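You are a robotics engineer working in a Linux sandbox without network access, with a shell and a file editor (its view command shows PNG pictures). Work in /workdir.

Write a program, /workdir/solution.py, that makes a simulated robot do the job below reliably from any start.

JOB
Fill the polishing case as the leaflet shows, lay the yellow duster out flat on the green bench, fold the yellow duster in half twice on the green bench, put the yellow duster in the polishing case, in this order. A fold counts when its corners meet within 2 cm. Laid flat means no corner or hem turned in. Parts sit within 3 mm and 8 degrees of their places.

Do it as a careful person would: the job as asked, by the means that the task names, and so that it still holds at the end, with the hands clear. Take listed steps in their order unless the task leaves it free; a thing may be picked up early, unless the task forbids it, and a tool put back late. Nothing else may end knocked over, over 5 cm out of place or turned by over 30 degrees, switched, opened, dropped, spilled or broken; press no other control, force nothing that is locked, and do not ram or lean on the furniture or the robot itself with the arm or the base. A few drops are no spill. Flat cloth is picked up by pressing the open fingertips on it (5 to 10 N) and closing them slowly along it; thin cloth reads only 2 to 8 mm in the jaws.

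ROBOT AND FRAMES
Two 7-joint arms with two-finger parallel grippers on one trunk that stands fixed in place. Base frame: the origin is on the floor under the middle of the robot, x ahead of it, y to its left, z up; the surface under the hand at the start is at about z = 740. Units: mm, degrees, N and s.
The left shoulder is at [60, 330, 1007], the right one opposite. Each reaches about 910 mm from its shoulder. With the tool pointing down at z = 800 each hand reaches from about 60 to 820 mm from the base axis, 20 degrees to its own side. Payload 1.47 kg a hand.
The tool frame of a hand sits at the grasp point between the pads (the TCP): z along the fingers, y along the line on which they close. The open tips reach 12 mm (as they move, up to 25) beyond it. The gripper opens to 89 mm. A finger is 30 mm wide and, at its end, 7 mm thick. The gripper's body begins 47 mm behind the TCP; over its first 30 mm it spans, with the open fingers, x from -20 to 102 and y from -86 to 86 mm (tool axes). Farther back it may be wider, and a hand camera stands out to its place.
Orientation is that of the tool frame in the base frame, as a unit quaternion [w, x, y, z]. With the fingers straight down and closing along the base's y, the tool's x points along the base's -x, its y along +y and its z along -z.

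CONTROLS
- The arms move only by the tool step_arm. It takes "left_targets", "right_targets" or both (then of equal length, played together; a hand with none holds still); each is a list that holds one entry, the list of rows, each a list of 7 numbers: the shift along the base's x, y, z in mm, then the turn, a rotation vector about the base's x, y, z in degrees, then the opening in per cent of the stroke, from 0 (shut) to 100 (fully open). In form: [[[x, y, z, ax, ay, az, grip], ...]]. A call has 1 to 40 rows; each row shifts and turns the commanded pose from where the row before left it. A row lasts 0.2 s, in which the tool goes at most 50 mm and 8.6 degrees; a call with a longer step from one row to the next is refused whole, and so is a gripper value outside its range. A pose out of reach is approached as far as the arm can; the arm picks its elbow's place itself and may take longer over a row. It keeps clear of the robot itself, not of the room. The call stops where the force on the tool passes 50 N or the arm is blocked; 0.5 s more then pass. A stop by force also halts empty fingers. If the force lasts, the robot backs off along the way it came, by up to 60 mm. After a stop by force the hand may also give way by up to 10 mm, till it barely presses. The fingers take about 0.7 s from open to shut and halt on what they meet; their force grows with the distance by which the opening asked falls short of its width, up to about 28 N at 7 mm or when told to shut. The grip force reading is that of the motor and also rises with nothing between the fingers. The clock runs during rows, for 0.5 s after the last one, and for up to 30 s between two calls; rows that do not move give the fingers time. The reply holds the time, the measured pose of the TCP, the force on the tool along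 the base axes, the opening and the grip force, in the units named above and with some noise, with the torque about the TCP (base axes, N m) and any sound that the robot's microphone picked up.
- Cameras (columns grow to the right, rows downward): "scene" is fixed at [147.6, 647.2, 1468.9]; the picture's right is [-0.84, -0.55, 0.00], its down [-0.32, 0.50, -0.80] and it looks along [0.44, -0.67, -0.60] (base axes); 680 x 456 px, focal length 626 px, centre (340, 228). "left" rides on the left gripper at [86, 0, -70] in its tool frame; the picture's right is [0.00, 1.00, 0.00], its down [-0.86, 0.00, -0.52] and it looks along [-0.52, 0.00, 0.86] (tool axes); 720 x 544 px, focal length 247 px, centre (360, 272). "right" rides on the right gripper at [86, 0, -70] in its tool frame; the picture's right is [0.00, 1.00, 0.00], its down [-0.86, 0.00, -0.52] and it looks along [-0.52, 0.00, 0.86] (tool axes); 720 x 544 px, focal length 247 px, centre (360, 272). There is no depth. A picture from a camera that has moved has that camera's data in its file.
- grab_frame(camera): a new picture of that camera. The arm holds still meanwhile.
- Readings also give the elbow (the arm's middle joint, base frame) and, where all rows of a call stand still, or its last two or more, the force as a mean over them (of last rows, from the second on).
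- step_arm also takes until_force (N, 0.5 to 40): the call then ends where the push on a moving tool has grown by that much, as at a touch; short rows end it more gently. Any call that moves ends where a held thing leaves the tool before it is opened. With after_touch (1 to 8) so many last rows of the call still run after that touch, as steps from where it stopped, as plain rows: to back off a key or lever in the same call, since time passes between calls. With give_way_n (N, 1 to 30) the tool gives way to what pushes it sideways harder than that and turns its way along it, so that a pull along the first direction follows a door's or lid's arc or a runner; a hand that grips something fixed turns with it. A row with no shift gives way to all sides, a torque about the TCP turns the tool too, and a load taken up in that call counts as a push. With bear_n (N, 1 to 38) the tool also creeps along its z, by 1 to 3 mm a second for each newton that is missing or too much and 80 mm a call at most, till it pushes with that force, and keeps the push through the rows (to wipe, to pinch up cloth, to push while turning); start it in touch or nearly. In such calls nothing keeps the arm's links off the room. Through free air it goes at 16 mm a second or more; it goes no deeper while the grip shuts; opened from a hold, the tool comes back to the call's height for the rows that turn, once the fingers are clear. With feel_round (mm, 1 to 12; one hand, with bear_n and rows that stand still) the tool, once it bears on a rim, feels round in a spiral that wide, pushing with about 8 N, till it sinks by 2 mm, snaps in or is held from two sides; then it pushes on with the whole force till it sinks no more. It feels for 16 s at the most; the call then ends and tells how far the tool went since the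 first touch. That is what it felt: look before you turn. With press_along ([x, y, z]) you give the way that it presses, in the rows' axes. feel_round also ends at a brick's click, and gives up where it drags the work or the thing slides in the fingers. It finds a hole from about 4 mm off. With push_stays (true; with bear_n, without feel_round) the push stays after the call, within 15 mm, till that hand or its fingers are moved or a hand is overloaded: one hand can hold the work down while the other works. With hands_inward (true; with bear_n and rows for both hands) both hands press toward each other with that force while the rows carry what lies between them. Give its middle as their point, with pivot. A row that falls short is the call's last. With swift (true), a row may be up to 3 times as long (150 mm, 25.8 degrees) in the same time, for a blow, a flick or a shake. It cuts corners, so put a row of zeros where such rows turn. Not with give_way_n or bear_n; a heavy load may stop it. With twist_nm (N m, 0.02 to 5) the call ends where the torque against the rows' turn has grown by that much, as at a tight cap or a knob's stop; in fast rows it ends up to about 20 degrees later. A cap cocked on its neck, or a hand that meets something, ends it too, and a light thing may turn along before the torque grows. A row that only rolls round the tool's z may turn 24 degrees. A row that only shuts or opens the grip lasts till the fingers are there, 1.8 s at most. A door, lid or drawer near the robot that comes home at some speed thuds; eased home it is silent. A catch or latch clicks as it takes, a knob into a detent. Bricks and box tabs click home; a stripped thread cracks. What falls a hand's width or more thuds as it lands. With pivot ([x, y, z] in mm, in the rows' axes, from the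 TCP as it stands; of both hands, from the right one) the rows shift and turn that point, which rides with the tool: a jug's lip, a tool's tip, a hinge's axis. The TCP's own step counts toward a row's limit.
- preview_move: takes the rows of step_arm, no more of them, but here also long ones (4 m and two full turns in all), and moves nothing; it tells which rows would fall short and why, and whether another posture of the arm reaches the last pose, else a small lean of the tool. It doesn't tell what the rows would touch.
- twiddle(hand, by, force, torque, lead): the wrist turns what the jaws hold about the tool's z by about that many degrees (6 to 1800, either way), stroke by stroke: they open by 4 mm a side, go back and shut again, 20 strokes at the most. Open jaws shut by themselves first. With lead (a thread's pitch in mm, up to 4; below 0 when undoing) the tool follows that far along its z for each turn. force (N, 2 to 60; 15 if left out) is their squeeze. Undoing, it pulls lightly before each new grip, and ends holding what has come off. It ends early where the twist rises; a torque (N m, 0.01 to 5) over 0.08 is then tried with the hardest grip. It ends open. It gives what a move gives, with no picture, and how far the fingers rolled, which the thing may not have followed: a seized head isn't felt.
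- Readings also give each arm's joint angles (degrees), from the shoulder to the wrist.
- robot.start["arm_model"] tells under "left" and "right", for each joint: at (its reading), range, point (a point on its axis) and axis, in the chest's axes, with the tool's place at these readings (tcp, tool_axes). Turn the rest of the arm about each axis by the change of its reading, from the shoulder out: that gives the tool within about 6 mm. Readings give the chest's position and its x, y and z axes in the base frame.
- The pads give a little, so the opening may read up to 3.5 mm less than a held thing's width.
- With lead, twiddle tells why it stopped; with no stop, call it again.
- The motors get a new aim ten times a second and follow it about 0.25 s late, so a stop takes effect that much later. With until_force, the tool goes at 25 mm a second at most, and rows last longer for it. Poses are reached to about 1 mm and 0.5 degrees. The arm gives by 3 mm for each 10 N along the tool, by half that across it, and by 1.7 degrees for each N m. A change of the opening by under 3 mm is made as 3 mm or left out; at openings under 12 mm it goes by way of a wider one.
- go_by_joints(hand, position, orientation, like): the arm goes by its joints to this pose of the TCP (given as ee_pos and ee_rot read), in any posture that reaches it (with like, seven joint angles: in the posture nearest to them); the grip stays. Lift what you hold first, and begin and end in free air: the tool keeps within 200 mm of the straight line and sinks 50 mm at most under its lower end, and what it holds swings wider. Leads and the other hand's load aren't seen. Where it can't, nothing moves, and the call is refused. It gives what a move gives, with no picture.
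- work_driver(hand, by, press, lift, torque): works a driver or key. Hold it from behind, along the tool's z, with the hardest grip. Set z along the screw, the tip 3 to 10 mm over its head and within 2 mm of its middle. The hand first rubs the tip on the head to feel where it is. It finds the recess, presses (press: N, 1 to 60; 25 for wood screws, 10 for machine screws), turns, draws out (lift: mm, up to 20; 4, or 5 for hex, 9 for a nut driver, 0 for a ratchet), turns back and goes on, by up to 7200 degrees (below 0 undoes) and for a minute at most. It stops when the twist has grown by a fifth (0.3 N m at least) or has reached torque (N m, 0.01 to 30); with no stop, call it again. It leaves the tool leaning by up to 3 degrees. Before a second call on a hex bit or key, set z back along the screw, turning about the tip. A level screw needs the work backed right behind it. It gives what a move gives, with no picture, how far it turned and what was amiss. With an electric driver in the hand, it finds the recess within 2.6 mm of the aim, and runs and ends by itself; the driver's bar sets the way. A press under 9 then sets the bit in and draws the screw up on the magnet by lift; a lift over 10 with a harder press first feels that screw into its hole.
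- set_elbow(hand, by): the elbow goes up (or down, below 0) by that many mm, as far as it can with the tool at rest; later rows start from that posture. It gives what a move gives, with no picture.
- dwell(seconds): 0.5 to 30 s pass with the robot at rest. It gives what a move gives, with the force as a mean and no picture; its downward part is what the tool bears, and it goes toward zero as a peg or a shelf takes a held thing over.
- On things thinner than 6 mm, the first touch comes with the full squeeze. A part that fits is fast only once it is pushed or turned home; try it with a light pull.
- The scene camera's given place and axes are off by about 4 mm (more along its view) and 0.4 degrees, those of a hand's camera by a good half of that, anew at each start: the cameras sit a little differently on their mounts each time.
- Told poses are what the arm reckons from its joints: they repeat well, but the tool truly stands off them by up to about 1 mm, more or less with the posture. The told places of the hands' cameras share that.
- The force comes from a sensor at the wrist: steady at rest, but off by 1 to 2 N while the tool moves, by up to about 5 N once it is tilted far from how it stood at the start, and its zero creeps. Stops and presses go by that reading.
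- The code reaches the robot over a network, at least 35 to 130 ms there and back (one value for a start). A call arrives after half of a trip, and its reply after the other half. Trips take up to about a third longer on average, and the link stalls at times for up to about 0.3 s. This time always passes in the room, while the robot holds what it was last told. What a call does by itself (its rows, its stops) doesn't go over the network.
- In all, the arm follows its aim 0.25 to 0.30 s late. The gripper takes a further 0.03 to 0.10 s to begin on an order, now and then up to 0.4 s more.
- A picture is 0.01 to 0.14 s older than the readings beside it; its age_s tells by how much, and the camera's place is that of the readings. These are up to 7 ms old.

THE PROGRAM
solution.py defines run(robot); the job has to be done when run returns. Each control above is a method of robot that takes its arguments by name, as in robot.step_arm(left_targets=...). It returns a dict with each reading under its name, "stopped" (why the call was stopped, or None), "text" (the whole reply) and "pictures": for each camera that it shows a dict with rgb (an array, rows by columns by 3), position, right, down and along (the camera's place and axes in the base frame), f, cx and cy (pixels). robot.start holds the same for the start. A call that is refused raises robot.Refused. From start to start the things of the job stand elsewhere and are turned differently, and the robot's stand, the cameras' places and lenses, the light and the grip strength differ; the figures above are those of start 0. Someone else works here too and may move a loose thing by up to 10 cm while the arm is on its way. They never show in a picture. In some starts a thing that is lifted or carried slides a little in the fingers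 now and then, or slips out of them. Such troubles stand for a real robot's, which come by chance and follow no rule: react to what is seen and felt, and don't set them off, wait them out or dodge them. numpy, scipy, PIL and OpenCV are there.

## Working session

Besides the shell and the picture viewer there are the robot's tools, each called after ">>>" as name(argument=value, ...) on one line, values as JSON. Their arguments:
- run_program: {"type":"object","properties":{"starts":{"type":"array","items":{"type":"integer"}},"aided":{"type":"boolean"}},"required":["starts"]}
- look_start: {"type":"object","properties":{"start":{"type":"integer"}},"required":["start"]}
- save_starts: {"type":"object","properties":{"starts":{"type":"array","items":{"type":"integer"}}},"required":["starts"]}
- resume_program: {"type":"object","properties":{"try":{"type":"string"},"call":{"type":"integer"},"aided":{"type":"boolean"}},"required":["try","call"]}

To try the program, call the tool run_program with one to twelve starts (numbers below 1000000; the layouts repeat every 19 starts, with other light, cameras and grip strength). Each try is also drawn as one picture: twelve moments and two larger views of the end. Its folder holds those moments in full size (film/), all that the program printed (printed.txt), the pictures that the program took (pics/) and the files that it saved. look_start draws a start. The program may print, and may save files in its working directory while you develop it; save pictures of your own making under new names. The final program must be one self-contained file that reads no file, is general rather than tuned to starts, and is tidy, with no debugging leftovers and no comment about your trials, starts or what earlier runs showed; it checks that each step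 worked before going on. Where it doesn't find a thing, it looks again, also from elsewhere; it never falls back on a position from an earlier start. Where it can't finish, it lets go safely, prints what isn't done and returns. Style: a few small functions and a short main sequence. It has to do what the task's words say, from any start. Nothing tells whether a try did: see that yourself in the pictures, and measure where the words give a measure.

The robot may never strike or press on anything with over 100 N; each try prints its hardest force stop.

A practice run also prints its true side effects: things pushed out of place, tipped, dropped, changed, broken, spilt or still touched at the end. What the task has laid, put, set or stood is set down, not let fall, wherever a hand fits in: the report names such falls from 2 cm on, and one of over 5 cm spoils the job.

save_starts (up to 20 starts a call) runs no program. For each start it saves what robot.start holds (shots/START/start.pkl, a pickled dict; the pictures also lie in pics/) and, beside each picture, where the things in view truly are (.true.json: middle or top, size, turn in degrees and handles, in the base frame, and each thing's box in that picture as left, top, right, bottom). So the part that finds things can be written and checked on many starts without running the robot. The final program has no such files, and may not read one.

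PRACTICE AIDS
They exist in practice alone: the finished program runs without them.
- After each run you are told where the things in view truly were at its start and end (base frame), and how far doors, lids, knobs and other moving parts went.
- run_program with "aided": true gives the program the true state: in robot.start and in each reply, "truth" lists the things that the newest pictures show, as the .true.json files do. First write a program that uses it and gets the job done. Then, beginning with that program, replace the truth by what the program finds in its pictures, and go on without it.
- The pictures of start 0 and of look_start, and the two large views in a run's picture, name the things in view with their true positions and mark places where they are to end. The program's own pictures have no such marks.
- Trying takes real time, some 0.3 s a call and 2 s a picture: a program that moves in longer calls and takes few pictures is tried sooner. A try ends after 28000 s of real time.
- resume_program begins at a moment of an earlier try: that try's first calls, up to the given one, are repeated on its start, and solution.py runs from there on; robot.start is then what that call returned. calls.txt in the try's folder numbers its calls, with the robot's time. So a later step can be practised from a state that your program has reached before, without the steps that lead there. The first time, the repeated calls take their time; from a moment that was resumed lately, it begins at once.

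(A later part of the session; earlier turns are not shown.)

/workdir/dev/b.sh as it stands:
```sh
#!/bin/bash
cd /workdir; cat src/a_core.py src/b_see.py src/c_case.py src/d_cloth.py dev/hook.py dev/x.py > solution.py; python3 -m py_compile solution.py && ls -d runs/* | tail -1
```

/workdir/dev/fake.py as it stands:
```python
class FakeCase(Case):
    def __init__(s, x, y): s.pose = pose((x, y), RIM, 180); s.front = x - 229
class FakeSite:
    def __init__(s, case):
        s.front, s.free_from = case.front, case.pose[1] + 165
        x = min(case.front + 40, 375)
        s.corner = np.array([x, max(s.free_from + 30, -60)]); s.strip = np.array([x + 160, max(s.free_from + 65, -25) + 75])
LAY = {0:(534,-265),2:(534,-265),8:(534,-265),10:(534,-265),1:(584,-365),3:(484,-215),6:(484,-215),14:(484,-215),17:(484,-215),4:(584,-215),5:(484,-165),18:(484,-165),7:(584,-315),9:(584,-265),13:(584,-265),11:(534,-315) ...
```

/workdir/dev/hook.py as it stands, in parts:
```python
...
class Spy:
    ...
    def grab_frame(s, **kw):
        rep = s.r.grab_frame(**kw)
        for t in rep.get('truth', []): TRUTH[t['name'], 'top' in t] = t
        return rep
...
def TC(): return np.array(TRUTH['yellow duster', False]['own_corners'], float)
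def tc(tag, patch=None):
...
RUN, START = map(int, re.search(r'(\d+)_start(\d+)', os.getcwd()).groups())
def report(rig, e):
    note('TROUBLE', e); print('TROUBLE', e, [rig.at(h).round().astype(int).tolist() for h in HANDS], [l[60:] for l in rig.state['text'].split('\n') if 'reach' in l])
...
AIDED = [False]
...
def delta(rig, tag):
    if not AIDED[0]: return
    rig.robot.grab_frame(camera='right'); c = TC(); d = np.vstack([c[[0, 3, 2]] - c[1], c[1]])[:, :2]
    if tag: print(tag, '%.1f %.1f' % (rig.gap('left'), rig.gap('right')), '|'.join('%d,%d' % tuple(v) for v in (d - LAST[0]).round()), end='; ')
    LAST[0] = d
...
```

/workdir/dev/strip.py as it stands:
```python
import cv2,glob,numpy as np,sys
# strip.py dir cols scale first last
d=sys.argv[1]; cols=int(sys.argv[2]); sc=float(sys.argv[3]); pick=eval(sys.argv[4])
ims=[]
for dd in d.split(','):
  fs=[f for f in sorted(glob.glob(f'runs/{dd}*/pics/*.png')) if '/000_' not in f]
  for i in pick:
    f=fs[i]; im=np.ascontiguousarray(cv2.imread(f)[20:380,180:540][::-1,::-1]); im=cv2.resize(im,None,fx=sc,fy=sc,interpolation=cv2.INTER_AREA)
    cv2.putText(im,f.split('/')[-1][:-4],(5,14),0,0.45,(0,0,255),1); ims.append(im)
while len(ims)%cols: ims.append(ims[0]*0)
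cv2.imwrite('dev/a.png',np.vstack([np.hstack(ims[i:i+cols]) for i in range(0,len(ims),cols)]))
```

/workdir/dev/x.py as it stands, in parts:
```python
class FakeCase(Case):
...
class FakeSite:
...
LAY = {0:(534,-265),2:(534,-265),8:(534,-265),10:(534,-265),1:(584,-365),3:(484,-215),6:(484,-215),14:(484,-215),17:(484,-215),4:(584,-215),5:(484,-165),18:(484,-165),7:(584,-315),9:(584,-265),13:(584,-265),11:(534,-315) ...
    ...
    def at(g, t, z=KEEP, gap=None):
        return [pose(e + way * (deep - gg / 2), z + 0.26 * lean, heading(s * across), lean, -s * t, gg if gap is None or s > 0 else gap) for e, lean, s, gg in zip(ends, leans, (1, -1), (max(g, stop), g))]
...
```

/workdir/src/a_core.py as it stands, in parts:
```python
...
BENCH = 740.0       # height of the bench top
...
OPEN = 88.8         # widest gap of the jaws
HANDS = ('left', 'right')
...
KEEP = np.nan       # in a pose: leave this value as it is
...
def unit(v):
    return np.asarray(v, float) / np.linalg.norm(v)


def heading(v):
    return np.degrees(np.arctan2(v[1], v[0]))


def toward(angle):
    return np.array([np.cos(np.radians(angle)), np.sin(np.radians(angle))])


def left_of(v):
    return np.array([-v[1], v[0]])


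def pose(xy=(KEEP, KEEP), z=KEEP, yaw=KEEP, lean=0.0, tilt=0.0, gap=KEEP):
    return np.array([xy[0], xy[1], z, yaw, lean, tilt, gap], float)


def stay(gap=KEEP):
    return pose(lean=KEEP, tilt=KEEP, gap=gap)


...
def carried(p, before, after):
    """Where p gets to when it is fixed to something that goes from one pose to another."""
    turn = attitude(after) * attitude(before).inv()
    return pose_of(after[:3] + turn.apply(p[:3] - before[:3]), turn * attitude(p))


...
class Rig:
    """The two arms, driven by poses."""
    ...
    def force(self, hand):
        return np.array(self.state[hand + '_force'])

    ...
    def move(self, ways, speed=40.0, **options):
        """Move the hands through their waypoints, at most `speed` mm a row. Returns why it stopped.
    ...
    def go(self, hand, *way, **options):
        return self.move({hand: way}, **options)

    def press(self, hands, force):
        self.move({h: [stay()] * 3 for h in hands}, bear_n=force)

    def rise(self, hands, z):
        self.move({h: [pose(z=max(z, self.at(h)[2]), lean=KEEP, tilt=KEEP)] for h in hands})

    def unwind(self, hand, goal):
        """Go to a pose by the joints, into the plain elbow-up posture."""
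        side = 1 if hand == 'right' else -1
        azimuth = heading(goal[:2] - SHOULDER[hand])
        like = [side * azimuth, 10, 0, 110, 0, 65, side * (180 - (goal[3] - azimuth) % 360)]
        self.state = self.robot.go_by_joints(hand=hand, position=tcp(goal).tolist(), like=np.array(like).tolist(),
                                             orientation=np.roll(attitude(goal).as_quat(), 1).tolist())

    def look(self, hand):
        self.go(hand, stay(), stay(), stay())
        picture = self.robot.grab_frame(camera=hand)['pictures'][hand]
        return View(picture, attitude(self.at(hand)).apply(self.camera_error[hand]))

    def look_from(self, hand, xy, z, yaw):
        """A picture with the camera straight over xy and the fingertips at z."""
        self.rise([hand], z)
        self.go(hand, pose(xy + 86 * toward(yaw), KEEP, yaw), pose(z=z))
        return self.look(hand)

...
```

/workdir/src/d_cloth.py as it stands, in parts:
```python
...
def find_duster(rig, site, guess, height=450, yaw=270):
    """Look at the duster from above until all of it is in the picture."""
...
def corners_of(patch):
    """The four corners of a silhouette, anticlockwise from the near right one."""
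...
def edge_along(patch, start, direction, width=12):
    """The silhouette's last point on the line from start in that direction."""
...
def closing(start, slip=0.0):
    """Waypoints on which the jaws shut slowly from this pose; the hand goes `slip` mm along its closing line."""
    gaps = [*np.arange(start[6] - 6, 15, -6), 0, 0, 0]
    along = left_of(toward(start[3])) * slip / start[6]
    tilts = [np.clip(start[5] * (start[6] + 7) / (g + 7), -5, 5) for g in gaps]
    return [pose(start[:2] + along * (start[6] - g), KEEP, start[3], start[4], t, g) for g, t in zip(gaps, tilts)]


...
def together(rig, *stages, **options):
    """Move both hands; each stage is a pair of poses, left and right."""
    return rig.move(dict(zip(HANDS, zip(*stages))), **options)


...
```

View /workdir/dev/a.png

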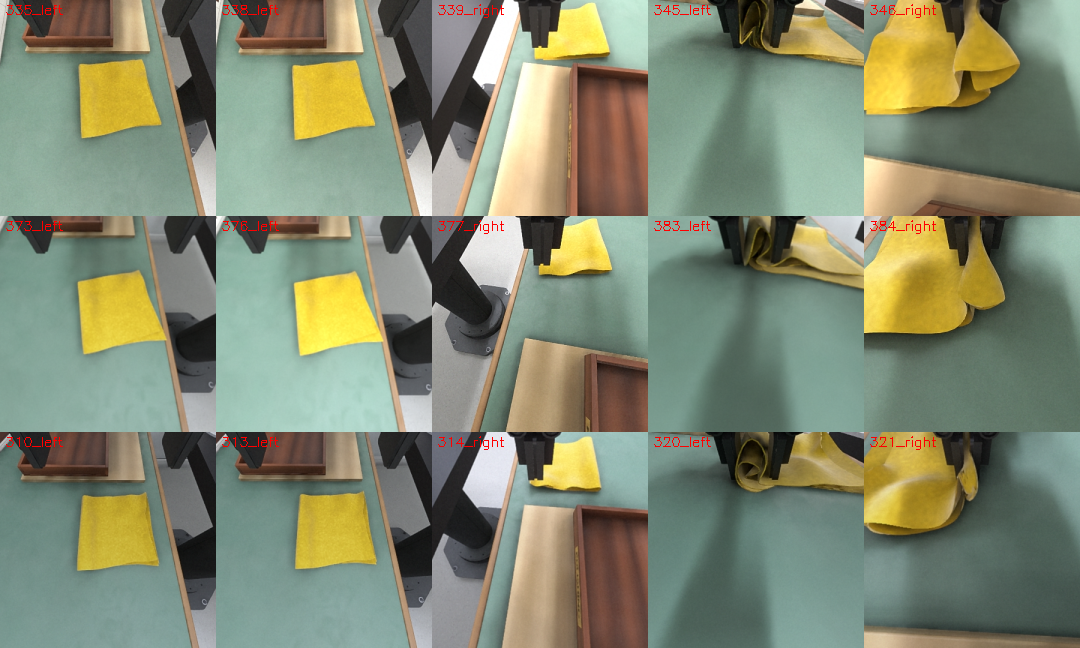

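```bash
cd /workdir; cat > dev/w.py <<'EOF'
def takeW(rig, patch, laneL=18, lane=86, leanR=22, leanL=8, tiltL=14, deep=72, G=84, F=6, GL=50, push=22, more=8, zc=7, up=(47, 32), fol=(60, 40)):
    c = corners_of(patch)
    across = unit(c[1] - c[2]); way = -left_of(across)
    end, middle = (edge_along(patch, c[2] + across * l, -way, 15) for l in (laneL, lane))
    delta(rig, '')
    grip = pose(middle + way * (deep - G / 2), BENCH + 3 + 0.26 * leanR, heading(-across), leanR, 2, G)
    def pusher(d, z, g=GL, lean=leanL, t=tiltL): return pose(end + way * (d + g / 2), BENCH + z + 0.26 * leanL + np.radians(t) * (g / 2 + 7), heading(across), lean, -t, g)
    rig.unwind('right', pose(grip[:2] + across * 60, 940, grip[3]))
    rig.go('right', pose(grip, 860, *grip[3:]), grip, speed=30)
    rig.move({'right': [stay()] * 3}, bear_n=F, push_stays=True)
    rig.unwind('left', pose(end - across * 70, 940, heading(across)))
    rig.go('left', pose(pusher(-14, 0)[:2] - across * 30, 860, heading(across), leanL, gap=GL), pusher(-14, 40), pusher(-14, 5), speed=30)
    rig.go('left', pusher(-14, -10), until_force=2); z0 = rig.at('left')[2] - pusher(-14, 0)[2] + 0.7
    rig.go('left', pusher(push, z0), speed=5); rig.robot.grab_frame(camera='left')
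    rig.go('left', *[pusher(push + more * (1 - g / GL), z0 + zc * (1 - g / GL) ** 2, g) for g in (*range(GL - 6, 15, -6), 0, 0, 0)])
    rig.robot.grab_frame(camera='left'); delta(rig, 'pinch %.1f' % z0)
    rig.go('left', pusher(up[0], z0 + up[1], 0, 28, 0), speed=8)
    rig.go('right', pose(grip, KEEP, KEEP, 0, 2), bear_n=F, push_stays=True)
    rig.robot.grab_frame(camera='left'); delta(rig, 'raise')
    rig.go('left', pusher(fol[0], z0 + fol[1], 0, 28, 0), speed=8)
    rig.go('right', *closing(pose(grip, 0, grip[3], 0, 2, G), G / 2), bear_n=5)
    held = rig.at('left')[:2]
    rig.go('left', stay(30), stay())
    rig.go('left', pose(held - across * 50, 830, lean=28), pose(held - across * 200, 850, 270, 55, gap=OPEN), speed=25)
    delta(rig, 'clamp')
    frame = pose(c.mean(0) + way * ((middle - c.mean(0)) @ way + deep), BENCH, heading(way))
    return frame, way, deep
def lay(rig, case, frame, way, deep, low=763):
    held = {'right': rig.at('right')}
    def carry(*frames, **kw): rig.move({h: [np.append(carried(p, frame, f)[:6], f[6]) for f in frames] for h, p in held.items()}, **kw)
    def up(d, z): return pose(frame[:2] + way * d, z, frame[3])
    def to(x, z, gap=KEEP): return pose(case.at(-x, -48), z, case.pose[3], gap=gap)
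    carry(up(10, 778), up(50, 848), up(50, 880), speed=12)
    rig.look('left'); print(str((TC() - rig.at('right')[:3]).round().astype(int).tolist()).replace(' ', ''))
    end = deep - 82
    carry(to(140, 880), speed=20); carry(to(135, 860), to(90, 838), to(end + 30, 800), to(end + 6, 775), to(end, low), speed=12)
    delta(rig, 'laid')
    carry(to(end - 8, low, 30), to(end - 15, 788), to(end - 35, 838), speed=8)
VAR = {}
def run(robot):
    rig = Rig(Spy(robot)); AIDED[0] = 'truth' in robot.start
    case = FakeCase(*LAY[START % 19]); site = FakeSite(case); v = VAR
    try:
        patch = find_duster(rig, site, site.strip - (70, 0), 300); tc('')
        lay(rig, case, *takeW(rig, patch, **v))
        rig.look_from('right', case.at(0, -10), 900, 90); tc('case')
    except Trouble as e: report(rig, e)
EOF
cat dev/fake.py dev/w.py > dev/x.py; sh dev/b.sh
```

```text
runs/116_start19
```

>>> resume_program(try="106_start19", call=267, aided=true)

```text
start 19: the program crashed; ended at 463 s after 5 calls; force stops 0; side effects: none; picture: runs/117_start19/film.png
truly, at the start (base frame, mm): white compound bar middle [391.0, -273.0, 783.0], turned 133.0 degrees; red compound bar middle [359.0, -195.0, 783.0], turned 77.0 degrees; blue compound bar middle [365.0, -415.0, 783.0], turned 171.0 degrees; hard buffing wheel middle [329.0, -339.0, 758.0], turned -69.0 degrees; yellow duster middle [709.0, 323.0, 753.0], its own corners [[586.0, 264.0, 741.0], [803.0, 238.0, 741.0], [821.0, 393.0, 741.0], [621.0, 420.0, 741.0]], 40% lying open; green bench top [695.0, -192.0, 740.0], turned -90.0 degrees; polishing case top [534.0, -217.0, 758.0], turned -90.0 degrees; polishing case middle [534.0, -265.0, 779.0], turned -90.0 degrees; polishing board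 middle [492.0, -265.0, 746.0], turned -90.0 degrees
truly, at the end (base frame, mm): white compound bar middle [458.0, -363.0, 805.0], turned 90.0 degrees; red compound bar middle [498.0, -363.0, 805.0], turned 90.0 degrees; blue compound bar middle [538.0, -363.0, 805.0], turned -90.0 degrees; hard buffing wheel middle [595.0, -363.0, 784.0], turned -41.0 degrees; yellow duster middle [414.0, 15.0, 745.0], its own corners [[337.0, 84.0, 741.0], [341.0, 72.0, 741.0], [342.0, 75.0, 754.0], [339.0, 81.0, 752.0]], 27% lying open; green bench top [695.0, -192.0, 740.0], turned -90.0 degrees; polishing case top [534.0, -217.0, 758.0], turned -90.0 degrees; polishing board middle [492.0, -265.0, 746.0], turned -90.0 degrees; polishing case middle [534.0, -265.0, 779.0], turned -90.0 degrees
 spread 17 T1,T2,B2 - B1 [[-4, 12, 0], [-2, 9, 11], [1, 3, 13]]
Traceback (most recent call last):
  File "solution.py", line 898, in run
    lay(rig, case, *takeW(rig, patch, **v))
                    ~~~~~^^^^^^^^^^^^^^^^^
  File "solution.py", line 861, in takeW
    rig.unwind('right', pose(grip[:2] + across * 60, 940, grip[3]))
    ~~~~~~~~~~^^^^^^^^^^^^^^^^^^^^^^^^^^^^^^^^^^^^^^^^^^^^^^^^^^^^^
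  File "solution.py", line 196, in unwind
    self.state = self.robot.go_by_joints(hand=hand, position=tcp(goal).tolist(), like=np.array(like).tolist(),
                 ~~~~~~~~~~~~~~~~~~~~~~~^^^^^^^^^^^^^^^^^^^^^^^^^^^^^^^^^^^^^^^^^^^^^^^^^^^^^^^^^^^^^^^^^^^^^^
Refused: it found no way there; nothing moved
```

```bash
cd /workdir; python3 dev/strip.py 117 5 0.66 "[-10,-9,-8,-7,-6,-5,-4,-3,-2,-1]"
```

```text
Traceback (most recent call last):
  File "/workdir/dev/strip.py", line 8, in <module>
    f=fs[i]; im=np.ascontiguousarray(cv2.imread(f)[20:380,180:540][::-1,::-1]); im=cv2.resize(im,None,fx=sc,fy=sc,interpolation=cv2.INTER_AREA)
      ~~^^^
IndexError: list index out of range
```

View /workdir/dev/a.png

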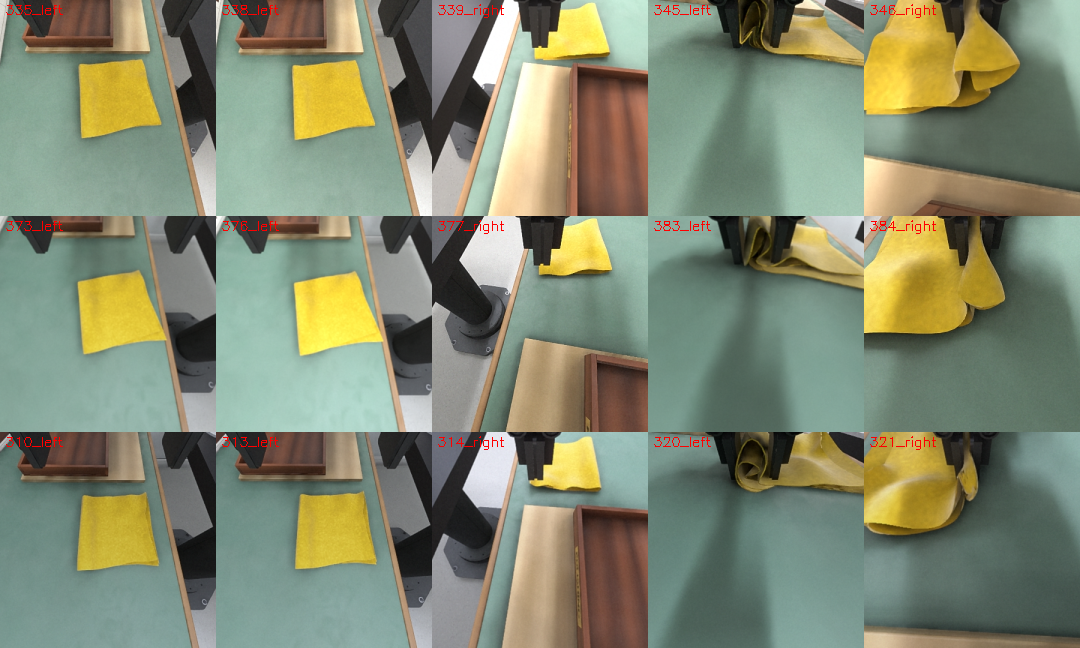

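```bash
cd /workdir; python3 - <<'EOF'
s=open('dev/w.py').read()
s=s.replace("    rig.unwind('left', pose(end - across * 70, 940, heading(across)))\n","")
s=s.replace("    rig.unwind('right', pose(grip[:2] + across * 60,","    rig.unwind('left', pose(end - across * 150, 940, heading(across)))\n    rig.unwind('right', pose(grip[:2] + across * 100,")
open('dev/w.py','w').write(s)
EOF
cat dev/fake.py dev/w.py > dev/x.py; sh dev/b.sh; rm dev/a.png
```

```text
runs/117_start19
```

>>> resume_program(try="106_start19", call=267, aided=true)

```text
start 19: the program ran to its end; ended at 510 s after 35 calls; force stops 0; side effects: none; picture: runs/118_start19/film.png
truly, at the start (base frame, mm): white compound bar middle [391.0, -273.0, 783.0], turned 133.0 degrees; red compound bar middle [359.0, -195.0, 783.0], turned 77.0 degrees; blue compound bar middle [365.0, -415.0, 783.0], turned 171.0 degrees; hard buffing wheel middle [329.0, -339.0, 758.0], turned -69.0 degrees; yellow duster middle [709.0, 323.0, 753.0], its own corners [[586.0, 264.0, 741.0], [803.0, 238.0, 741.0], [821.0, 393.0, 741.0], [621.0, 420.0, 741.0]], 40% lying open; green bench top [695.0, -192.0, 740.0], turned -90.0 degrees; polishing case top [534.0, -217.0, 758.0], turned -90.0 degrees; polishing case middle [534.0, -265.0, 779.0], turned -90.0 degrees; polishing board middle [492.0, -265.0, 746.0], turned -90.0 degrees
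truly, at the end (base frame, mm): white compound bar middle [458.0, -363.0, 805.0], turned 90.0 degrees; red compound bar middle [498.0, -363.0, 805.0], turned 90.0 degrees; blue compound bar middle [538.0, -363.0, 805.0], turned -90.0 degrees; hard buffing wheel middle [595.0, -363.0, 784.0], turned -41.0 degrees; yellow duster middle [543.0, -206.0, 763.0], its own corners [[460.0, -137.0, 760.0], [469.0, -147.0, 759.0], [480.0, -135.0, 763.0], [481.0, -132.0, 763.0]], 27% lying open; green bench top [695.0, -192.0, 740.0], turned -90.0 degrees; polishing case top [534.0, -217.0, 758.0], turned -90.0 degrees; polishing board middle [492.0, -265.0, 746.0], turned -90.0 degrees; polishing case middle [534.0, -265.0, 779.0], turned -90.0 degrees; polishing leaflet middle [838.0, -199.0, 873.0], turned -104.0 degrees
 spread 17 T1,T2,B2 - B1 [[-4, 12, 0], [-2, 9, 11], [1, 3, 13]]
pinch -2.3 6.4 84.8 0,0|28,13|34,17|-2,0; raise 3.2 84.4 0,0|-2,0|-8,-1|1,0; clamp 88.8 2.4 -2,-1|-16,-5|-21,-9|8,-3; [[12,68,-94],[9,61,-86],[-11,82,-75],[9,81,-70]]
laid 88.8 2.4 -3,-1|0,-3|-10,-2|121,-216; case spread 22 T1,T2,B2 - B1 [[-9, 10, 1], [12, 15, 4], [11, 12, 4]]
```

```bash
cd /workdir; python3 dev/strip.py 118 5 0.66 "[-10,-9,-8,-7,-6,-5,-4,-3,-2,-1]"
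```

```text
(no output)
```

View /workdir/dev/a.png

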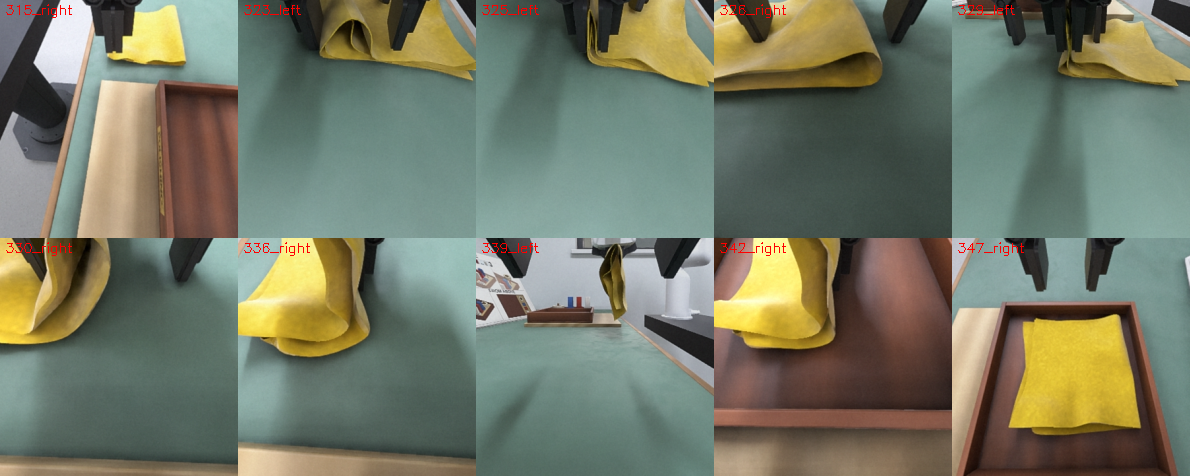

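```bash
cd /workdir; python3 - <<'EOF'
s=open('dev/w.py').read()
new='''def sweep(start, fixed, last=4, step=4, tmax=5):
    """fixed: +1/-1 side of the closing line on which the finger stays"""
    along = left_of(toward(start[3])) * fixed / 2
    gaps = [*np.arange(start[6] - step, 15, -step), 0, 0, 0]
    return [pose(start[:2] + along * (start[6] - max(g, last)), KEEP, start[3], start[4], np.clip(start[5] * (start[6] + 7) / (g + 7), -tmax, tmax), g) for g in gaps]
def takeY(rig, patch, laneL=22, lane=85, deep=76, G=84, FL=10, FR=6, GL=62, up=(2, 14), fol=(12, 18), tl=2.5):
    c = corners_of(patch)
    across = unit(c[1] - c[2]); way = -left_of(across)
    end, middle = (edge_along(patch, c[2] + across * l, -way, 15) for l in (laneL, lane))
    delta(rig, '')
    start = pose(end + way * (GL / 2 - 5), BENCH + 5, heading(across), 0, -tl, GL)
    grip = pose(middle + way * (deep - G / 2), BENCH + 3, heading(-across), 0, 2, G)
    rig.unwind('left', pose(end - across * 100, 940, heading(across)))
    rig.unwind('right', pose(grip[:2] + across * 130, 940, grip[3]))
    rig.go('left', pose(start, 800, *start[3:]), start); rig.press(['left'], FL)
    rig.go('left', *sweep(start, -1), bear_n=FL)
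    rig.robot.grab_frame(camera='left'); delta(rig, 'pinch')
    held = rig.at('left')[:2]
    rig.go('left', pose(held + way * up[0], 743 + up[1], lean=28), speed=8)
    delta(rig, 'raise')
    rig.go('right', pose(grip[:2] + across * 60, 880, *grip[3:]), pose(grip, 815, *grip[3:]), grip, speed=25)
    rig.move({'right': [stay()] * 3}, bear_n=FR, push_stays=True)
    rig.go('left', pose(held + way * fol[0], 743 + fol[1], lean=KEEP), speed=8)
    rig.robot.grab_frame(camera='right')
    rig.go('right', *sweep(grip, 1), bear_n=FR)
    rig.go('left', stay(30), stay())
    rig.go('left', pose(held - across * 50, 830, lean=28), pose(held - across * 200, 850, 270, 55, gap=OPEN), speed=25)
    delta(rig, 'clamp')
    frame = pose(c.mean(0) + way * ((middle - c.mean(0)) @ way + deep), BENCH, heading(way))
    return frame, way, deep
'''
s=s.replace('def lay(rig',new+'def lay(rig').replace('*takeW(rig','*takeY(rig')
open('dev/w.py','w').write(s)
EOF
cat dev/fake.py dev/w.py > dev/x.py; sh dev/b.sh; rm dev/a.png
```

```text
runs/118_start19
```

>>> resume_program(try="106_start19", call=267, aided=true)

```text
start 19: the program ran to its end; ended at 509 s after 32 calls; force stops 0; side effects: none; picture: runs/119_start19/film.png
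truly, at the start (base frame, mm): white compound bar middle [391.0, -273.0, 783.0], turned 133.0 degrees; red compound bar middle [359.0, -195.0, 783.0], turned 77.0 degrees; blue compound bar middle [365.0, -415.0, 783.0], turned 171.0 degrees; hard buffing wheel middle [329.0, -339.0, 758.0], turned -69.0 degrees; yellow duster middle [709.0, 323.0, 753.0], its own corners [[586.0, 264.0, 741.0], [803.0, 238.0, 741.0], [821.0, 393.0, 741.0], [621.0, 420.0, 741.0]], 40% lying open; green bench top [695.0, -192.0, 740.0], turned -90.0 degrees; polishing case top [534.0, -217.0, 758.0], turned -90.0 degrees; polishing case middle [534.0, -265.0, 779.0], turned -90.0 degrees; polishing board middle [492.0, -265.0, 746.0], turned -90.0 degrees
truly, at the end (base frame, mm): white compound bar middle [458.0, -363.0, 805.0], turned 90.0 degrees; red compound bar middle [498.0, -363.0, 805.0], turned 90.0 degrees; blue compound bar middle [538.0, -363.0, 805.0], turned -90.0 degrees; hard buffing wheel middle [595.0, -363.0, 784.0], turned -41.0 degrees; yellow duster middle [537.0, -207.0, 763.0], its own corners [[464.0, -135.0, 759.0], [452.0, -154.0, 759.0], [469.0, -144.0, 762.0], [455.0, -149.0, 766.0]], 27% lying open; green bench top [695.0, -192.0, 740.0], turned -90.0 degrees; polishing case top [534.0, -217.0, 758.0], turned -90.0 degrees; polishing board middle [492.0, -265.0, 746.0], turned -90.0 degrees; polishing case middle [534.0, -265.0, 779.0], turned -90.0 degrees; polishing leaflet middle [838.0, -199.0, 873.0], turned -104.0 degrees
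 spread 17 T1,T2,B2 - B1 [[-4, 12, 0], [-2, 9, 11], [1, 3, 13]]
pinch 3.2 0.0 1,0|0,0|1,2|3,7; raise 3.2 0.0 -1,0|-2,0|1,3|-9,-5; clamp 88.8 3.2 3,-3|-5,-9|-7,-4|1,-5; [[-12,79,-90],[20,57,-108],[-22,76,-81],[-22,67,-95]]
laid 88.8 3.2 13,10|7,3|11,5|116,-223; case spread 22 T1,T2,B2 - B1 [[12, 19, 0], [3, 5, 7], [17, 10, 3]]
```

>>> resume_program(try="106_start20", call=327, aided=true)

```text
start 20: the program ran to its end; ended at 585 s after 32 calls; force stops 0; side effects: none; picture: runs/120_start20/film.png
truly, at the start (base frame, mm): white compound bar middle [390.0, -189.0, 771.0], turned -172.0 degrees; red compound bar middle [431.0, -245.0, 783.0], turned -28.0 degrees; blue compound bar middle [379.0, -531.0, 771.0], turned -52.0 degrees; hard buffing wheel middle [423.0, -460.0, 762.0], turned -90.0 degrees; yellow duster middle [714.0, 233.0, 753.0], its own corners [[601.0, 157.0, 741.0], [819.0, 162.0, 741.0], [814.0, 319.0, 741.0], [613.0, 317.0, 741.0]], 40% lying open; green bench top [745.0, -292.0, 740.0], turned -90.0 degrees; polishing case top [584.0, -317.0, 758.0], turned -90.0 degrees; polishing board middle [542.0, -365.0, 746.0], turned -90.0 degrees; polishing case middle [584.0, -365.0, 779.0], turned -90.0 degrees
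truly, at the end (base frame, mm): white compound bar middle [508.0, -462.0, 805.0], turned 90.0 degrees; red compound bar middle [547.0, -462.0, 805.0], turned -90.0 degrees; blue compound bar middle [587.0, -462.0, 805.0], turned -90.0 degrees; hard buffing wheel middle [645.0, -462.0, 784.0], turned -77.0 degrees; yellow duster middle [576.0, -306.0, 762.0], its own corners [[489.0, -234.0, 759.0], [495.0, -243.0, 759.0], [514.0, -247.0, 763.0], [494.0, -255.0, 761.0]], 28% lying open; green bench top [745.0, -292.0, 740.0], turned -90.0 degrees; polishing case top [584.0, -317.0, 758.0], turned -90.0 degrees; polishing board middle [542.0, -365.0, 746.0], turned -90.0 degrees; polishing case middle [584.0, -365.0, 779.0], turned -90.0 degrees; polishing leaflet middle [878.0, -342.0, 873.0], turned -88.0 degrees; red tape gun middle [744.0, 479.0, 769.0], turned 10.0 degrees
 spread 20 T1,T2,B2 - B1 [[-12, 7, 0], [-9, -8, 2], [-1, -8, 7]]
pinch 4.3 0.0 -1,-1|1,-1|10,7|-7,-4; raise 4.0 0.0 -1,0|0,-1|-1,1|-3,-2; clamp 88.8 5.9 0,-1|1,-1|0,0|-7,-7; [[-2,83,-111],[6,74,-108],[-29,71,-77],[-14,64,-103]]
laid 88.8 2.3 8,4|6,0|11,-4|146,-291; case spread 28 T1,T2,B2 - B1 [[-6, 9, 0], [-1, -12, 2], [19, -4, 4]]
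```

```bash
cd /workdir; python3 dev/strip.py 119,120 7 0.5 "[-8,-6,-5,-4,-3,-2,-1]"
```

```text
(no output)
```

View /workdir/dev/a.png

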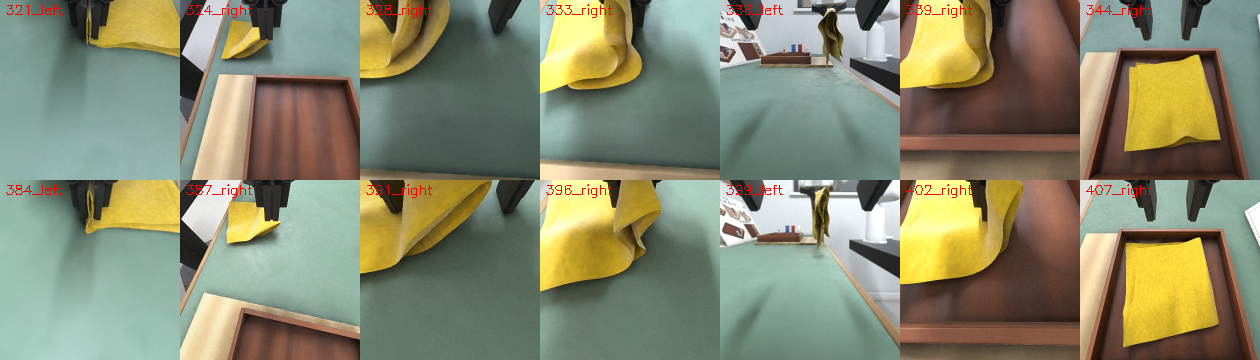

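```bash
cd /workdir; python3 - <<'EOF'
s=open('dev/w.py').read()
i,j=s.index('def takeW'),s.index('def sweep')
s=s[:i]+s[j:]
s=s[:s.index('VAR = {}')]
s+='''def two(rig, case, patch, lanes=(22, 126), leans=(0, 10), G=64, F=10, tl=2.5, low=763, back=0):
    c = corners_of(patch)
    across = unit(c[1] - c[2]); way = -left_of(across)
    ends = [edge_along(patch, c[2] + across * l, -way, 15) for l in lanes]
    delta(rig, '')
    starts = [pose(e + way * (G / 2 - 5), BENCH + 5 + 0.26 * lean, heading(s * across), lean, -s * tl, G) for e, lean, s in zip(ends, leans, (1, -1))]
    for h, p, s in zip(HANDS, starts, (1, -1)): rig.unwind(h, pose(p[:2] - s * across * 100, 940, p[3]))
    together(rig, [pose(p[:2] - s * across * 40, 860, *p[3:]) for p, s in zip(starts, (1, -1))], [pose(p, 790, *p[3:]) for p in starts], starts, speed=30)
    rig.press(HANDS, F)
    rig.move({h: sweep(p, s) for h, p, s in zip(HANDS, starts, (-1, 1))}, bear_n=F)
    rig.robot.grab_frame(camera='left'); delta(rig, 'clamp')
    deep = G - 7
    frame = pose(c.mean(0) + way * ((ends[1] - c.mean(0)) @ way + deep), BENCH, heading(way))
    held = {h: rig.at(h) for h in HANDS}
    for h in HANDS: held[h][5] = 0
    def carry(*frames, **kw): rig.move({h: [np.append(carried(p, frame, f)[:6], f[6]) for f in frames] for h, p in held.items()}, **kw)
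    def up(d, z): return pose(frame[:2] + way * d, z, frame[3])
    def to(x, z, gap=KEEP, b=back): return pose(case.at(-x, -52), z, case.pose[3], b, gap=gap)
    carry(up(10, 778), up(50, 848), up(50, 890), speed=12)
    rig.look('left'); print(str((TC() - rig.at('left')[:3]).round().astype(int).tolist()).replace(' ', ''))
    end = deep - 80
    carry(to(140, 890, b=0), speed=20); carry(to(135, 870, b=0), to(90, 842), to(end + 30, 800), to(end + 6, 775), to(end, low), speed=12)
    delta(rig, 'laid')
    carry(to(end - 8, low, 30), to(end - 15, 788), to(end - 35, 838), speed=8)
    rig.go('left', pose(rig.at('left')[:2] + (-60, 250), 900, 270))
VAR = dict(back=20 if START == 20 else 0)
def run(robot):
    rig = Rig(Spy(robot)); AIDED[0] = 'truth' in robot.start
    case = FakeCase(*LAY[START % 19]); site = FakeSite(case); v = VAR
    try:
        patch = find_duster(rig, site, site.strip - (70, 0), 300)
        two(rig, case, patch, **v)
        rig.look_from('right', case.at(0, -10), 900, 90); tc('case')
    except Trouble as e: report(rig, e)
'''
open('dev/w.py','w').write(s)
EOF
cat dev/fake.py dev/w.py > dev/x.py; sh dev/b.sh; rm dev/a.png
```

```text
runs/120_start20
```

>>> resume_program(try="106_start19", call=267, aided=true)

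```text
start 19: the program ran to its end; ended at 497 s after 23 calls; force stops 0; side effects: none; picture: runs/121_start19/film.png
truly, at the start (base frame, mm): white compound bar middle [391.0, -273.0, 783.0], turned 133.0 degrees; red compound bar middle [359.0, -195.0, 783.0], turned 77.0 degrees; blue compound bar middle [365.0, -415.0, 783.0], turned 171.0 degrees; hard buffing wheel middle [329.0, -339.0, 758.0], turned -69.0 degrees; yellow duster middle [709.0, 323.0, 753.0], its own corners [[586.0, 264.0, 741.0], [803.0, 238.0, 741.0], [821.0, 393.0, 741.0], [621.0, 420.0, 741.0]], 40% lying open; green bench top [695.0, -192.0, 740.0], turned -90.0 degrees; polishing case top [534.0, -217.0, 758.0], turned -90.0 degrees; polishing case middle [534.0, -265.0, 779.0], turned -90.0 degrees; polishing board middle [492.0, -265.0, 746.0], turned -90.0 degrees
truly, at the end (base frame, mm): white compound bar middle [458.0, -363.0, 805.0], turned 90.0 degrees; red compound bar middle [498.0, -363.0, 805.0], turned 90.0 degrees; blue compound bar middle [538.0, -363.0, 805.0], turned -90.0 degrees; hard buffing wheel middle [595.0, -363.0, 784.0], turned -41.0 degrees; yellow duster middle [533.0, -210.0, 764.0], its own corners [[444.0, -156.0, 759.0], [447.0, -177.0, 759.0], [466.0, -142.0, 761.0], [452.0, -149.0, 765.0]], 26% lying open; green bench top [695.0, -192.0, 740.0], turned -90.0 degrees; polishing case top [534.0, -217.0, 758.0], turned -90.0 degrees; polishing board middle [492.0, -265.0, 746.0], turned -90.0 degrees; polishing case middle [534.0, -265.0, 779.0], turned -90.0 degrees; polishing leaflet middle [838.0, -199.0, 873.0], turned -104.0 degrees
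clamp 4.8 11.6 0,0|-2,0|3,7|0,0; [[-17,-4,-121],[-3,-20,-126],[-23,14,-88],[-24,3,-109]]
laid 4.8 6.4 0,9|10,18|16,26|107,-249; case spread 40 T1,T2,B2 - B1 [[-3, 21, 0], [5, 28, 6], [19, 35, 2]]
```

>>> resume_program(try="106_start20", call=327, aided=true)

```text
start 20: the program ran to its end; ended at 559 s after 16 calls; force stops 0; side effects: lk duster is still touched; picture: runs/122_start20/film.png
truly, at the start (base frame, mm): white compound bar middle [390.0, -189.0, 771.0], turned -172.0 degrees; red compound bar middle [431.0, -245.0, 783.0], turned -28.0 degrees; blue compound bar middle [379.0, -531.0, 771.0], turned -52.0 degrees; hard buffing wheel middle [423.0, -460.0, 762.0], turned -90.0 degrees; yellow duster middle [714.0, 233.0, 753.0], its own corners [[601.0, 157.0, 741.0], [819.0, 162.0, 741.0], [814.0, 319.0, 741.0], [613.0, 317.0, 741.0]], 40% lying open; green bench top [745.0, -292.0, 740.0], turned -90.0 degrees; polishing case top [584.0, -317.0, 758.0], turned -90.0 degrees; polishing board middle [542.0, -365.0, 746.0], turned -90.0 degrees; polishing case middle [584.0, -365.0, 779.0], turned -90.0 degrees
truly, at the end (base frame, mm): white compound bar middle [508.0, -462.0, 805.0], turned 90.0 degrees; red compound bar middle [547.0, -462.0, 805.0], turned -90.0 degrees; blue compound bar middle [587.0, -462.0, 805.0], turned -90.0 degrees; hard buffing wheel middle [645.0, -462.0, 784.0], turned -77.0 degrees; yellow duster middle [456.0, -308.0, 835.0], its own corners [[458.0, -231.0, 758.0], [463.0, -247.0, 753.0], [440.0, -245.0, 781.0], [452.0, -260.0, 758.0]], 7% lying open; green bench top [745.0, -292.0, 740.0], turned -90.0 degrees; polishing case top [584.0, -317.0, 758.0], turned -90.0 degrees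; polishing board middle [542.0, -365.0, 746.0], turned -90.0 degrees; polishing case middle [584.0, -365.0, 779.0], turned -90.0 degrees; polishing leaflet middle [878.0, -342.0, 873.0], turned -88.0 degrees
clamp 5.0 5.9 -1,-1|0,-4|10,8|-5,-5; [[-8,21,-113],[1,6,-119],[-21,8,-88],[-8,-7,-113]]
TROUBLE the left hand did not get there: out of reach [[454, -260, 872, 270, 0, 0, 0], [460, -358, 868, 91, 10, 4, 0]] ['w 3 (row 3: the arm is stretched; short by 11.0 mm and 4.0 degrees)']
```

```bash
cd /workdir; python3 dev/strip.py 121,122 5 0.6 "[-5,-4,-3,-2,-1]"
```

```text
(no output)
```

View /workdir/dev/a.png

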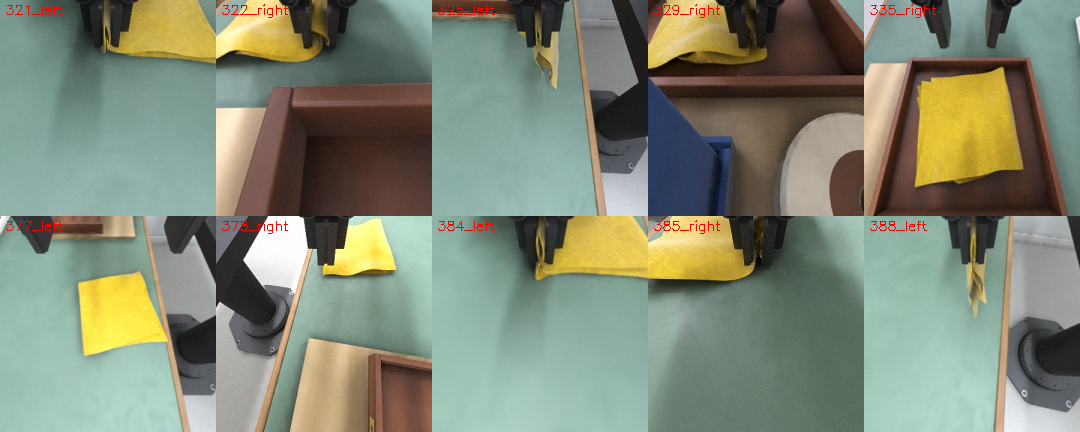

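```bash
cd /workdir; cat > dev/m5.py <<'EOF'
def run(robot):
    rig = Rig(Spy(robot)); AIDED[0] = 'truth' in robot.start
    case = FakeCase(*LAY[START % 19]); site = FakeSite(case)
    patch = find_duster(rig, site, site.strip - (70, 0), 300)
    c = corners_of(patch)
    across = unit(c[1] - c[2]); way = -left_of(across)
    rig.unwind('left', pose(c[2] - across * 200, 940, heading(across)))
    rig.unwind('right', pose(c[1] + across * 50, 940, heading(-across)))
    for name, d, g in (('bench', -30, 0), ('packet', 70, 0)):
        p = c[2] + across * 80 + way * d
        rig.go('right', pose(p, 800, heading(-across), gap=g), pose(z=749))
        out = []
        for F in (2, 5, 10, 20):
            rig.press(['right'], F); rig.press(['right'], F); out.append((round(rig.at('right')[2], 2), round(rig.force('right')[2], 1)))
        print(name, [tuple(map(float, o)) for o in out]); rig.rise(['right'], 800)
    # one finger on the packet, the other on the bench: share of the load against tilt
    for G, tilts in ((80, (0, 1, 2, 3, 4)), (30, (2, 4, 6, 8))):
        p = c[2] + across * 80 + way * (G / 2 - 12)
        rig.go('right', pose(p, 800, heading(-across), gap=G), pose(z=749))
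        for t in tilts:
            rig.move({'right': [pose(tilt=t)] * 4}, bear_n=14); rig.press(['right'], 14)
            f = rig.force('right'); tq = np.array(rig.state['right_wrist_torque'])
            print(G, t, rig.at('right')[[2, 5]].round(2), 'F %.1f' % f[2], 'lever %.1f' % (1000 * tq[:2] @ across / f[2]))
        rig.rise(['right'], 800)
EOF
cat dev/fake.py dev/m5.py > dev/x.py; sh dev/b.sh
```

```text
runs/122_start20
```

>>> resume_program(try="106_start19", call=267, aided=true)

```text
start 19: the program ran to its end; ended at 522 s after 47 calls; force stops 0; side effects: none; picture: runs/123_start19/film.png
truly, at the start (base frame, mm): white compound bar middle [391.0, -273.0, 783.0], turned 133.0 degrees; red compound bar middle [359.0, -195.0, 783.0], turned 77.0 degrees; blue compound bar middle [365.0, -415.0, 783.0], turned 171.0 degrees; hard buffing wheel middle [329.0, -339.0, 758.0], turned -69.0 degrees; yellow duster middle [709.0, 323.0, 753.0], its own corners [[586.0, 264.0, 741.0], [803.0, 238.0, 741.0], [821.0, 393.0, 741.0], [621.0, 420.0, 741.0]], 40% lying open; green bench top [695.0, -192.0, 740.0], turned -90.0 degrees; polishing case top [534.0, -217.0, 758.0], turned -90.0 degrees; polishing case middle [534.0, -265.0, 779.0], turned -90.0 degrees; polishing board middle [492.0, -265.0, 746.0], turned -90.0 degrees
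truly, at the end (base frame, mm): white compound bar middle [458.0, -363.0, 805.0], turned 90.0 degrees; red compound bar middle [498.0, -363.0, 805.0], turned 90.0 degrees; blue compound bar middle [538.0, -363.0, 805.0], turned -90.0 degrees; hard buffing wheel middle [595.0, -363.0, 784.0], turned -41.0 degrees; yellow duster middle [431.0, 20.0, 744.0], its own corners [[352.0, 87.0, 741.0], [356.0, 76.0, 741.0], [357.0, 78.0, 754.0], [354.0, 84.0, 751.0]], 27% lying open; green bench top [695.0, -192.0, 740.0], turned -90.0 degrees; polishing case top [534.0, -217.0, 758.0], turned -90.0 degrees; polishing board middle [492.0, -265.0, 746.0], turned -90.0 degrees; polishing case middle [534.0, -265.0, 779.0], turned -90.0 degrees; polishing leaflet middle [838.0, -199.0, 873.0], turned -104.0 degrees
bench [(743.5, 0.0), (740.3, 4.7), (740.3, 10.3), (740.2, 19.6)]
packet [(744.3, 0.1), (742.4, 5.4), (742.3, 11.5), (742.3, 19.9)]
80 0 [ 7.306e+02 -1.700e-01] F 11.9 lever 0.2
80 1 [7.298e+02 6.500e-01] F 14.5 lever 10.0
80 2 [730.11   1.62] F 13.3 lever 17.1
80 3 [729.93   3.08] F 13.8 lever 14.2
80 4 [729.55   3.81] F 14.3 lever 15.9
30 2 [742.12   2.26] F 14.1 lever -22.2
30 4 [742.05   3.73] F 14.4 lever -6.1
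30 6 [741.6    5.27] F 14.5 lever 8.9
30 8 [741.21   7.54] F 13.1 lever 20.3
```

```bash
cd /workdir; python3 - <<'EOF'
s=open('dev/w.py').read()
lay=s[s.index('def lay(rig'):s.index('def two(')]
new='''def sweep(start, fixed, stop=15, last=4, step=4, tmax=5):
    along = left_of(toward(start[3])) * fixed / 2
    gaps = [*np.arange(start[6] - step, stop, -step)] + [0, 0, 0] * (stop == 15)
    return [pose(start[:2] + along * (start[6] - max(g, last)), KEEP, start[3], start[4], np.clip(start[5] * (start[6] + 7) / (g + 7), -tmax, tmax), g) for g in gaps]
def grab(rig, hand, start, fixed, F, stop, lift, tmax=5):
    rig.go(hand, *sweep(start, fixed, stop, tmax=tmax), bear_n=F)
    if stop > 15:
        p = rig.at(hand); d = left_of(toward(start[3])) * fixed * (p[6] - 4) / 2
        rig.go(hand, pose(p[:2] + d * .4, p[2] + lift + .8 * F, gap=0), pose(p[:2] + d, gap=0), stay())
def takeY(rig, patch, laneL=22, lane=85, deep=76, G=84, FL=14, FR=6, GL=62, up=(2, 20), fol=(12, 24), tl=1, stopL=22, liftL=8, stopR=15, liftR=8, tr=2, tmaxR=12):
    c = corners_of(patch)
    across = unit(c[1] - c[2]); way = -left_of(across)
    end, middle = (edge_along(patch, c[2] + across * l, -way, 15) for l in (laneL, lane))
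    delta(rig, '')
    start = pose(end + way * (GL / 2 - 5), BENCH + 3, heading(across), 0, -tl, GL)
    grip = pose(middle + way * (deep - G / 2), BENCH - 3, heading(-across), 0, tr, G)
    rig.unwind('left', pose(end - across * 100, 940, heading(across)))
    rig.unwind('right', pose(grip[:2] + across * 130, 940, grip[3]))
    rig.go('left', pose(start, 800, *start[3:]), start); rig.press(['left'], FL)
    grab(rig, 'left', start, -1, FL, stopL, liftL)
    rig.robot.grab_frame(camera='left'); delta(rig, 'pinch')
    held = rig.at('left')[:2]
    rig.go('left', pose(held + way * up[0], 743 + up[1], lean=28), speed=8)
    delta(rig, 'raise')
    rig.go('right', pose(grip[:2] + across * 60, 880, *grip[3:]), pose(grip, 815, *grip[3:]), grip, speed=25)
    rig.move({'right': [stay()] * 3}, bear_n=FR, push_stays=True)
    rig.go('left', pose(held + way * fol[0], 743 + fol[1], lean=KEEP), speed=8)
    rig.robot.grab_frame(camera='right')
    grab(rig, 'right', grip, 1, FR, stopR, liftR, tmaxR)
    rig.go('left', stay(30), stay())
    rig.go('left', pose(held - across * 50, 830, lean=28), pose(held - across * 200, 850, 270, 55, gap=OPEN), speed=25)
    delta(rig, 'clamp')
    frame = pose(c.mean(0) + way * ((middle - c.mean(0)) @ way + deep), BENCH, heading(way))
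    return frame, way, deep
'''
lay=lay.replace("held = {'right': rig.at('right')}","held = {'right': rig.at('right')}; held['right'][5] = 0")
s=new+lay+'''VAR = dict()
def run(robot):
    rig = Rig(Spy(robot)); AIDED[0] = 'truth' in robot.start
    case = FakeCase(*LAY[START % 19]); site = FakeSite(case); v = VAR
    try:
        patch = find_duster(rig, site, site.strip - (70, 0), 300)
        lay(rig, case, *takeY(rig, patch, **v))
        rig.look_from('right', case.at(0, -10), 900, 90); tc('case')
    except Trouble as e: report(rig, e)
'''
open('dev/w.py','w').write(s)
EOF
cat dev/fake.py dev/w.py > dev/x.py; sh dev/b.sh; rm -f dev/a.png
```

```text
runs/123_start19
```

>>> resume_program(try="106_start19", call=267, aided=true)

```text
start 19: the program ran to its end; ended at 509 s after 33 calls; force stops 0; side effects: none; picture: runs/124_start19/film.png
truly, at the start (base frame, mm): white compound bar middle [391.0, -273.0, 783.0], turned 133.0 degrees; red compound bar middle [359.0, -195.0, 783.0], turned 77.0 degrees; blue compound bar middle [365.0, -415.0, 783.0], turned 171.0 degrees; hard buffing wheel middle [329.0, -339.0, 758.0], turned -69.0 degrees; yellow duster middle [709.0, 323.0, 753.0], its own corners [[586.0, 264.0, 741.0], [803.0, 238.0, 741.0], [821.0, 393.0, 741.0], [621.0, 420.0, 741.0]], 40% lying open; green bench top [695.0, -192.0, 740.0], turned -90.0 degrees; polishing case top [534.0, -217.0, 758.0], turned -90.0 degrees; polishing case middle [534.0, -265.0, 779.0], turned -90.0 degrees; polishing board middle [492.0, -265.0, 746.0], turned -90.0 degrees
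truly, at the end (base frame, mm): white compound bar middle [458.0, -363.0, 805.0], turned 90.0 degrees; red compound bar middle [498.0, -363.0, 805.0], turned 90.0 degrees; blue compound bar middle [538.0, -363.0, 805.0], turned -90.0 degrees; hard buffing wheel middle [595.0, -363.0, 784.0], turned -41.0 degrees; yellow duster middle [540.0, -206.0, 762.0], its own corners [[462.0, -134.0, 760.0], [473.0, -144.0, 759.0], [473.0, -140.0, 767.0], [466.0, -141.0, 768.0]], 26% lying open; green bench top [695.0, -192.0, 740.0], turned -90.0 degrees; polishing case top [534.0, -217.0, 758.0], turned -90.0 degrees; polishing board middle [492.0, -265.0, 746.0], turned -90.0 degrees; polishing case middle [534.0, -265.0, 779.0], turned -90.0 degrees; polishing leaflet middle [838.0, -199.0, 873.0], turned -104.0 degrees
pinch 3.2 0.0 0,1|1,2|11,11|-13,0; raise 3.2 0.0 0,-1|-1,-1|-1,-1|2,-3; clamp 88.8 2.4 -1,0|-3,-6|-9,-2|8,-4; [[-1,84,-87],[13,72,-80],[-20,76,-77],[-12,75,-81]]
laid 88.8 2.4 -6,-2|-3,-2|-11,-10|135,-209; case spread 15 T1,T2,B2 - B1 [[-11, 10, 1], [-7, 3, 9], [0, 4, 8]]
```

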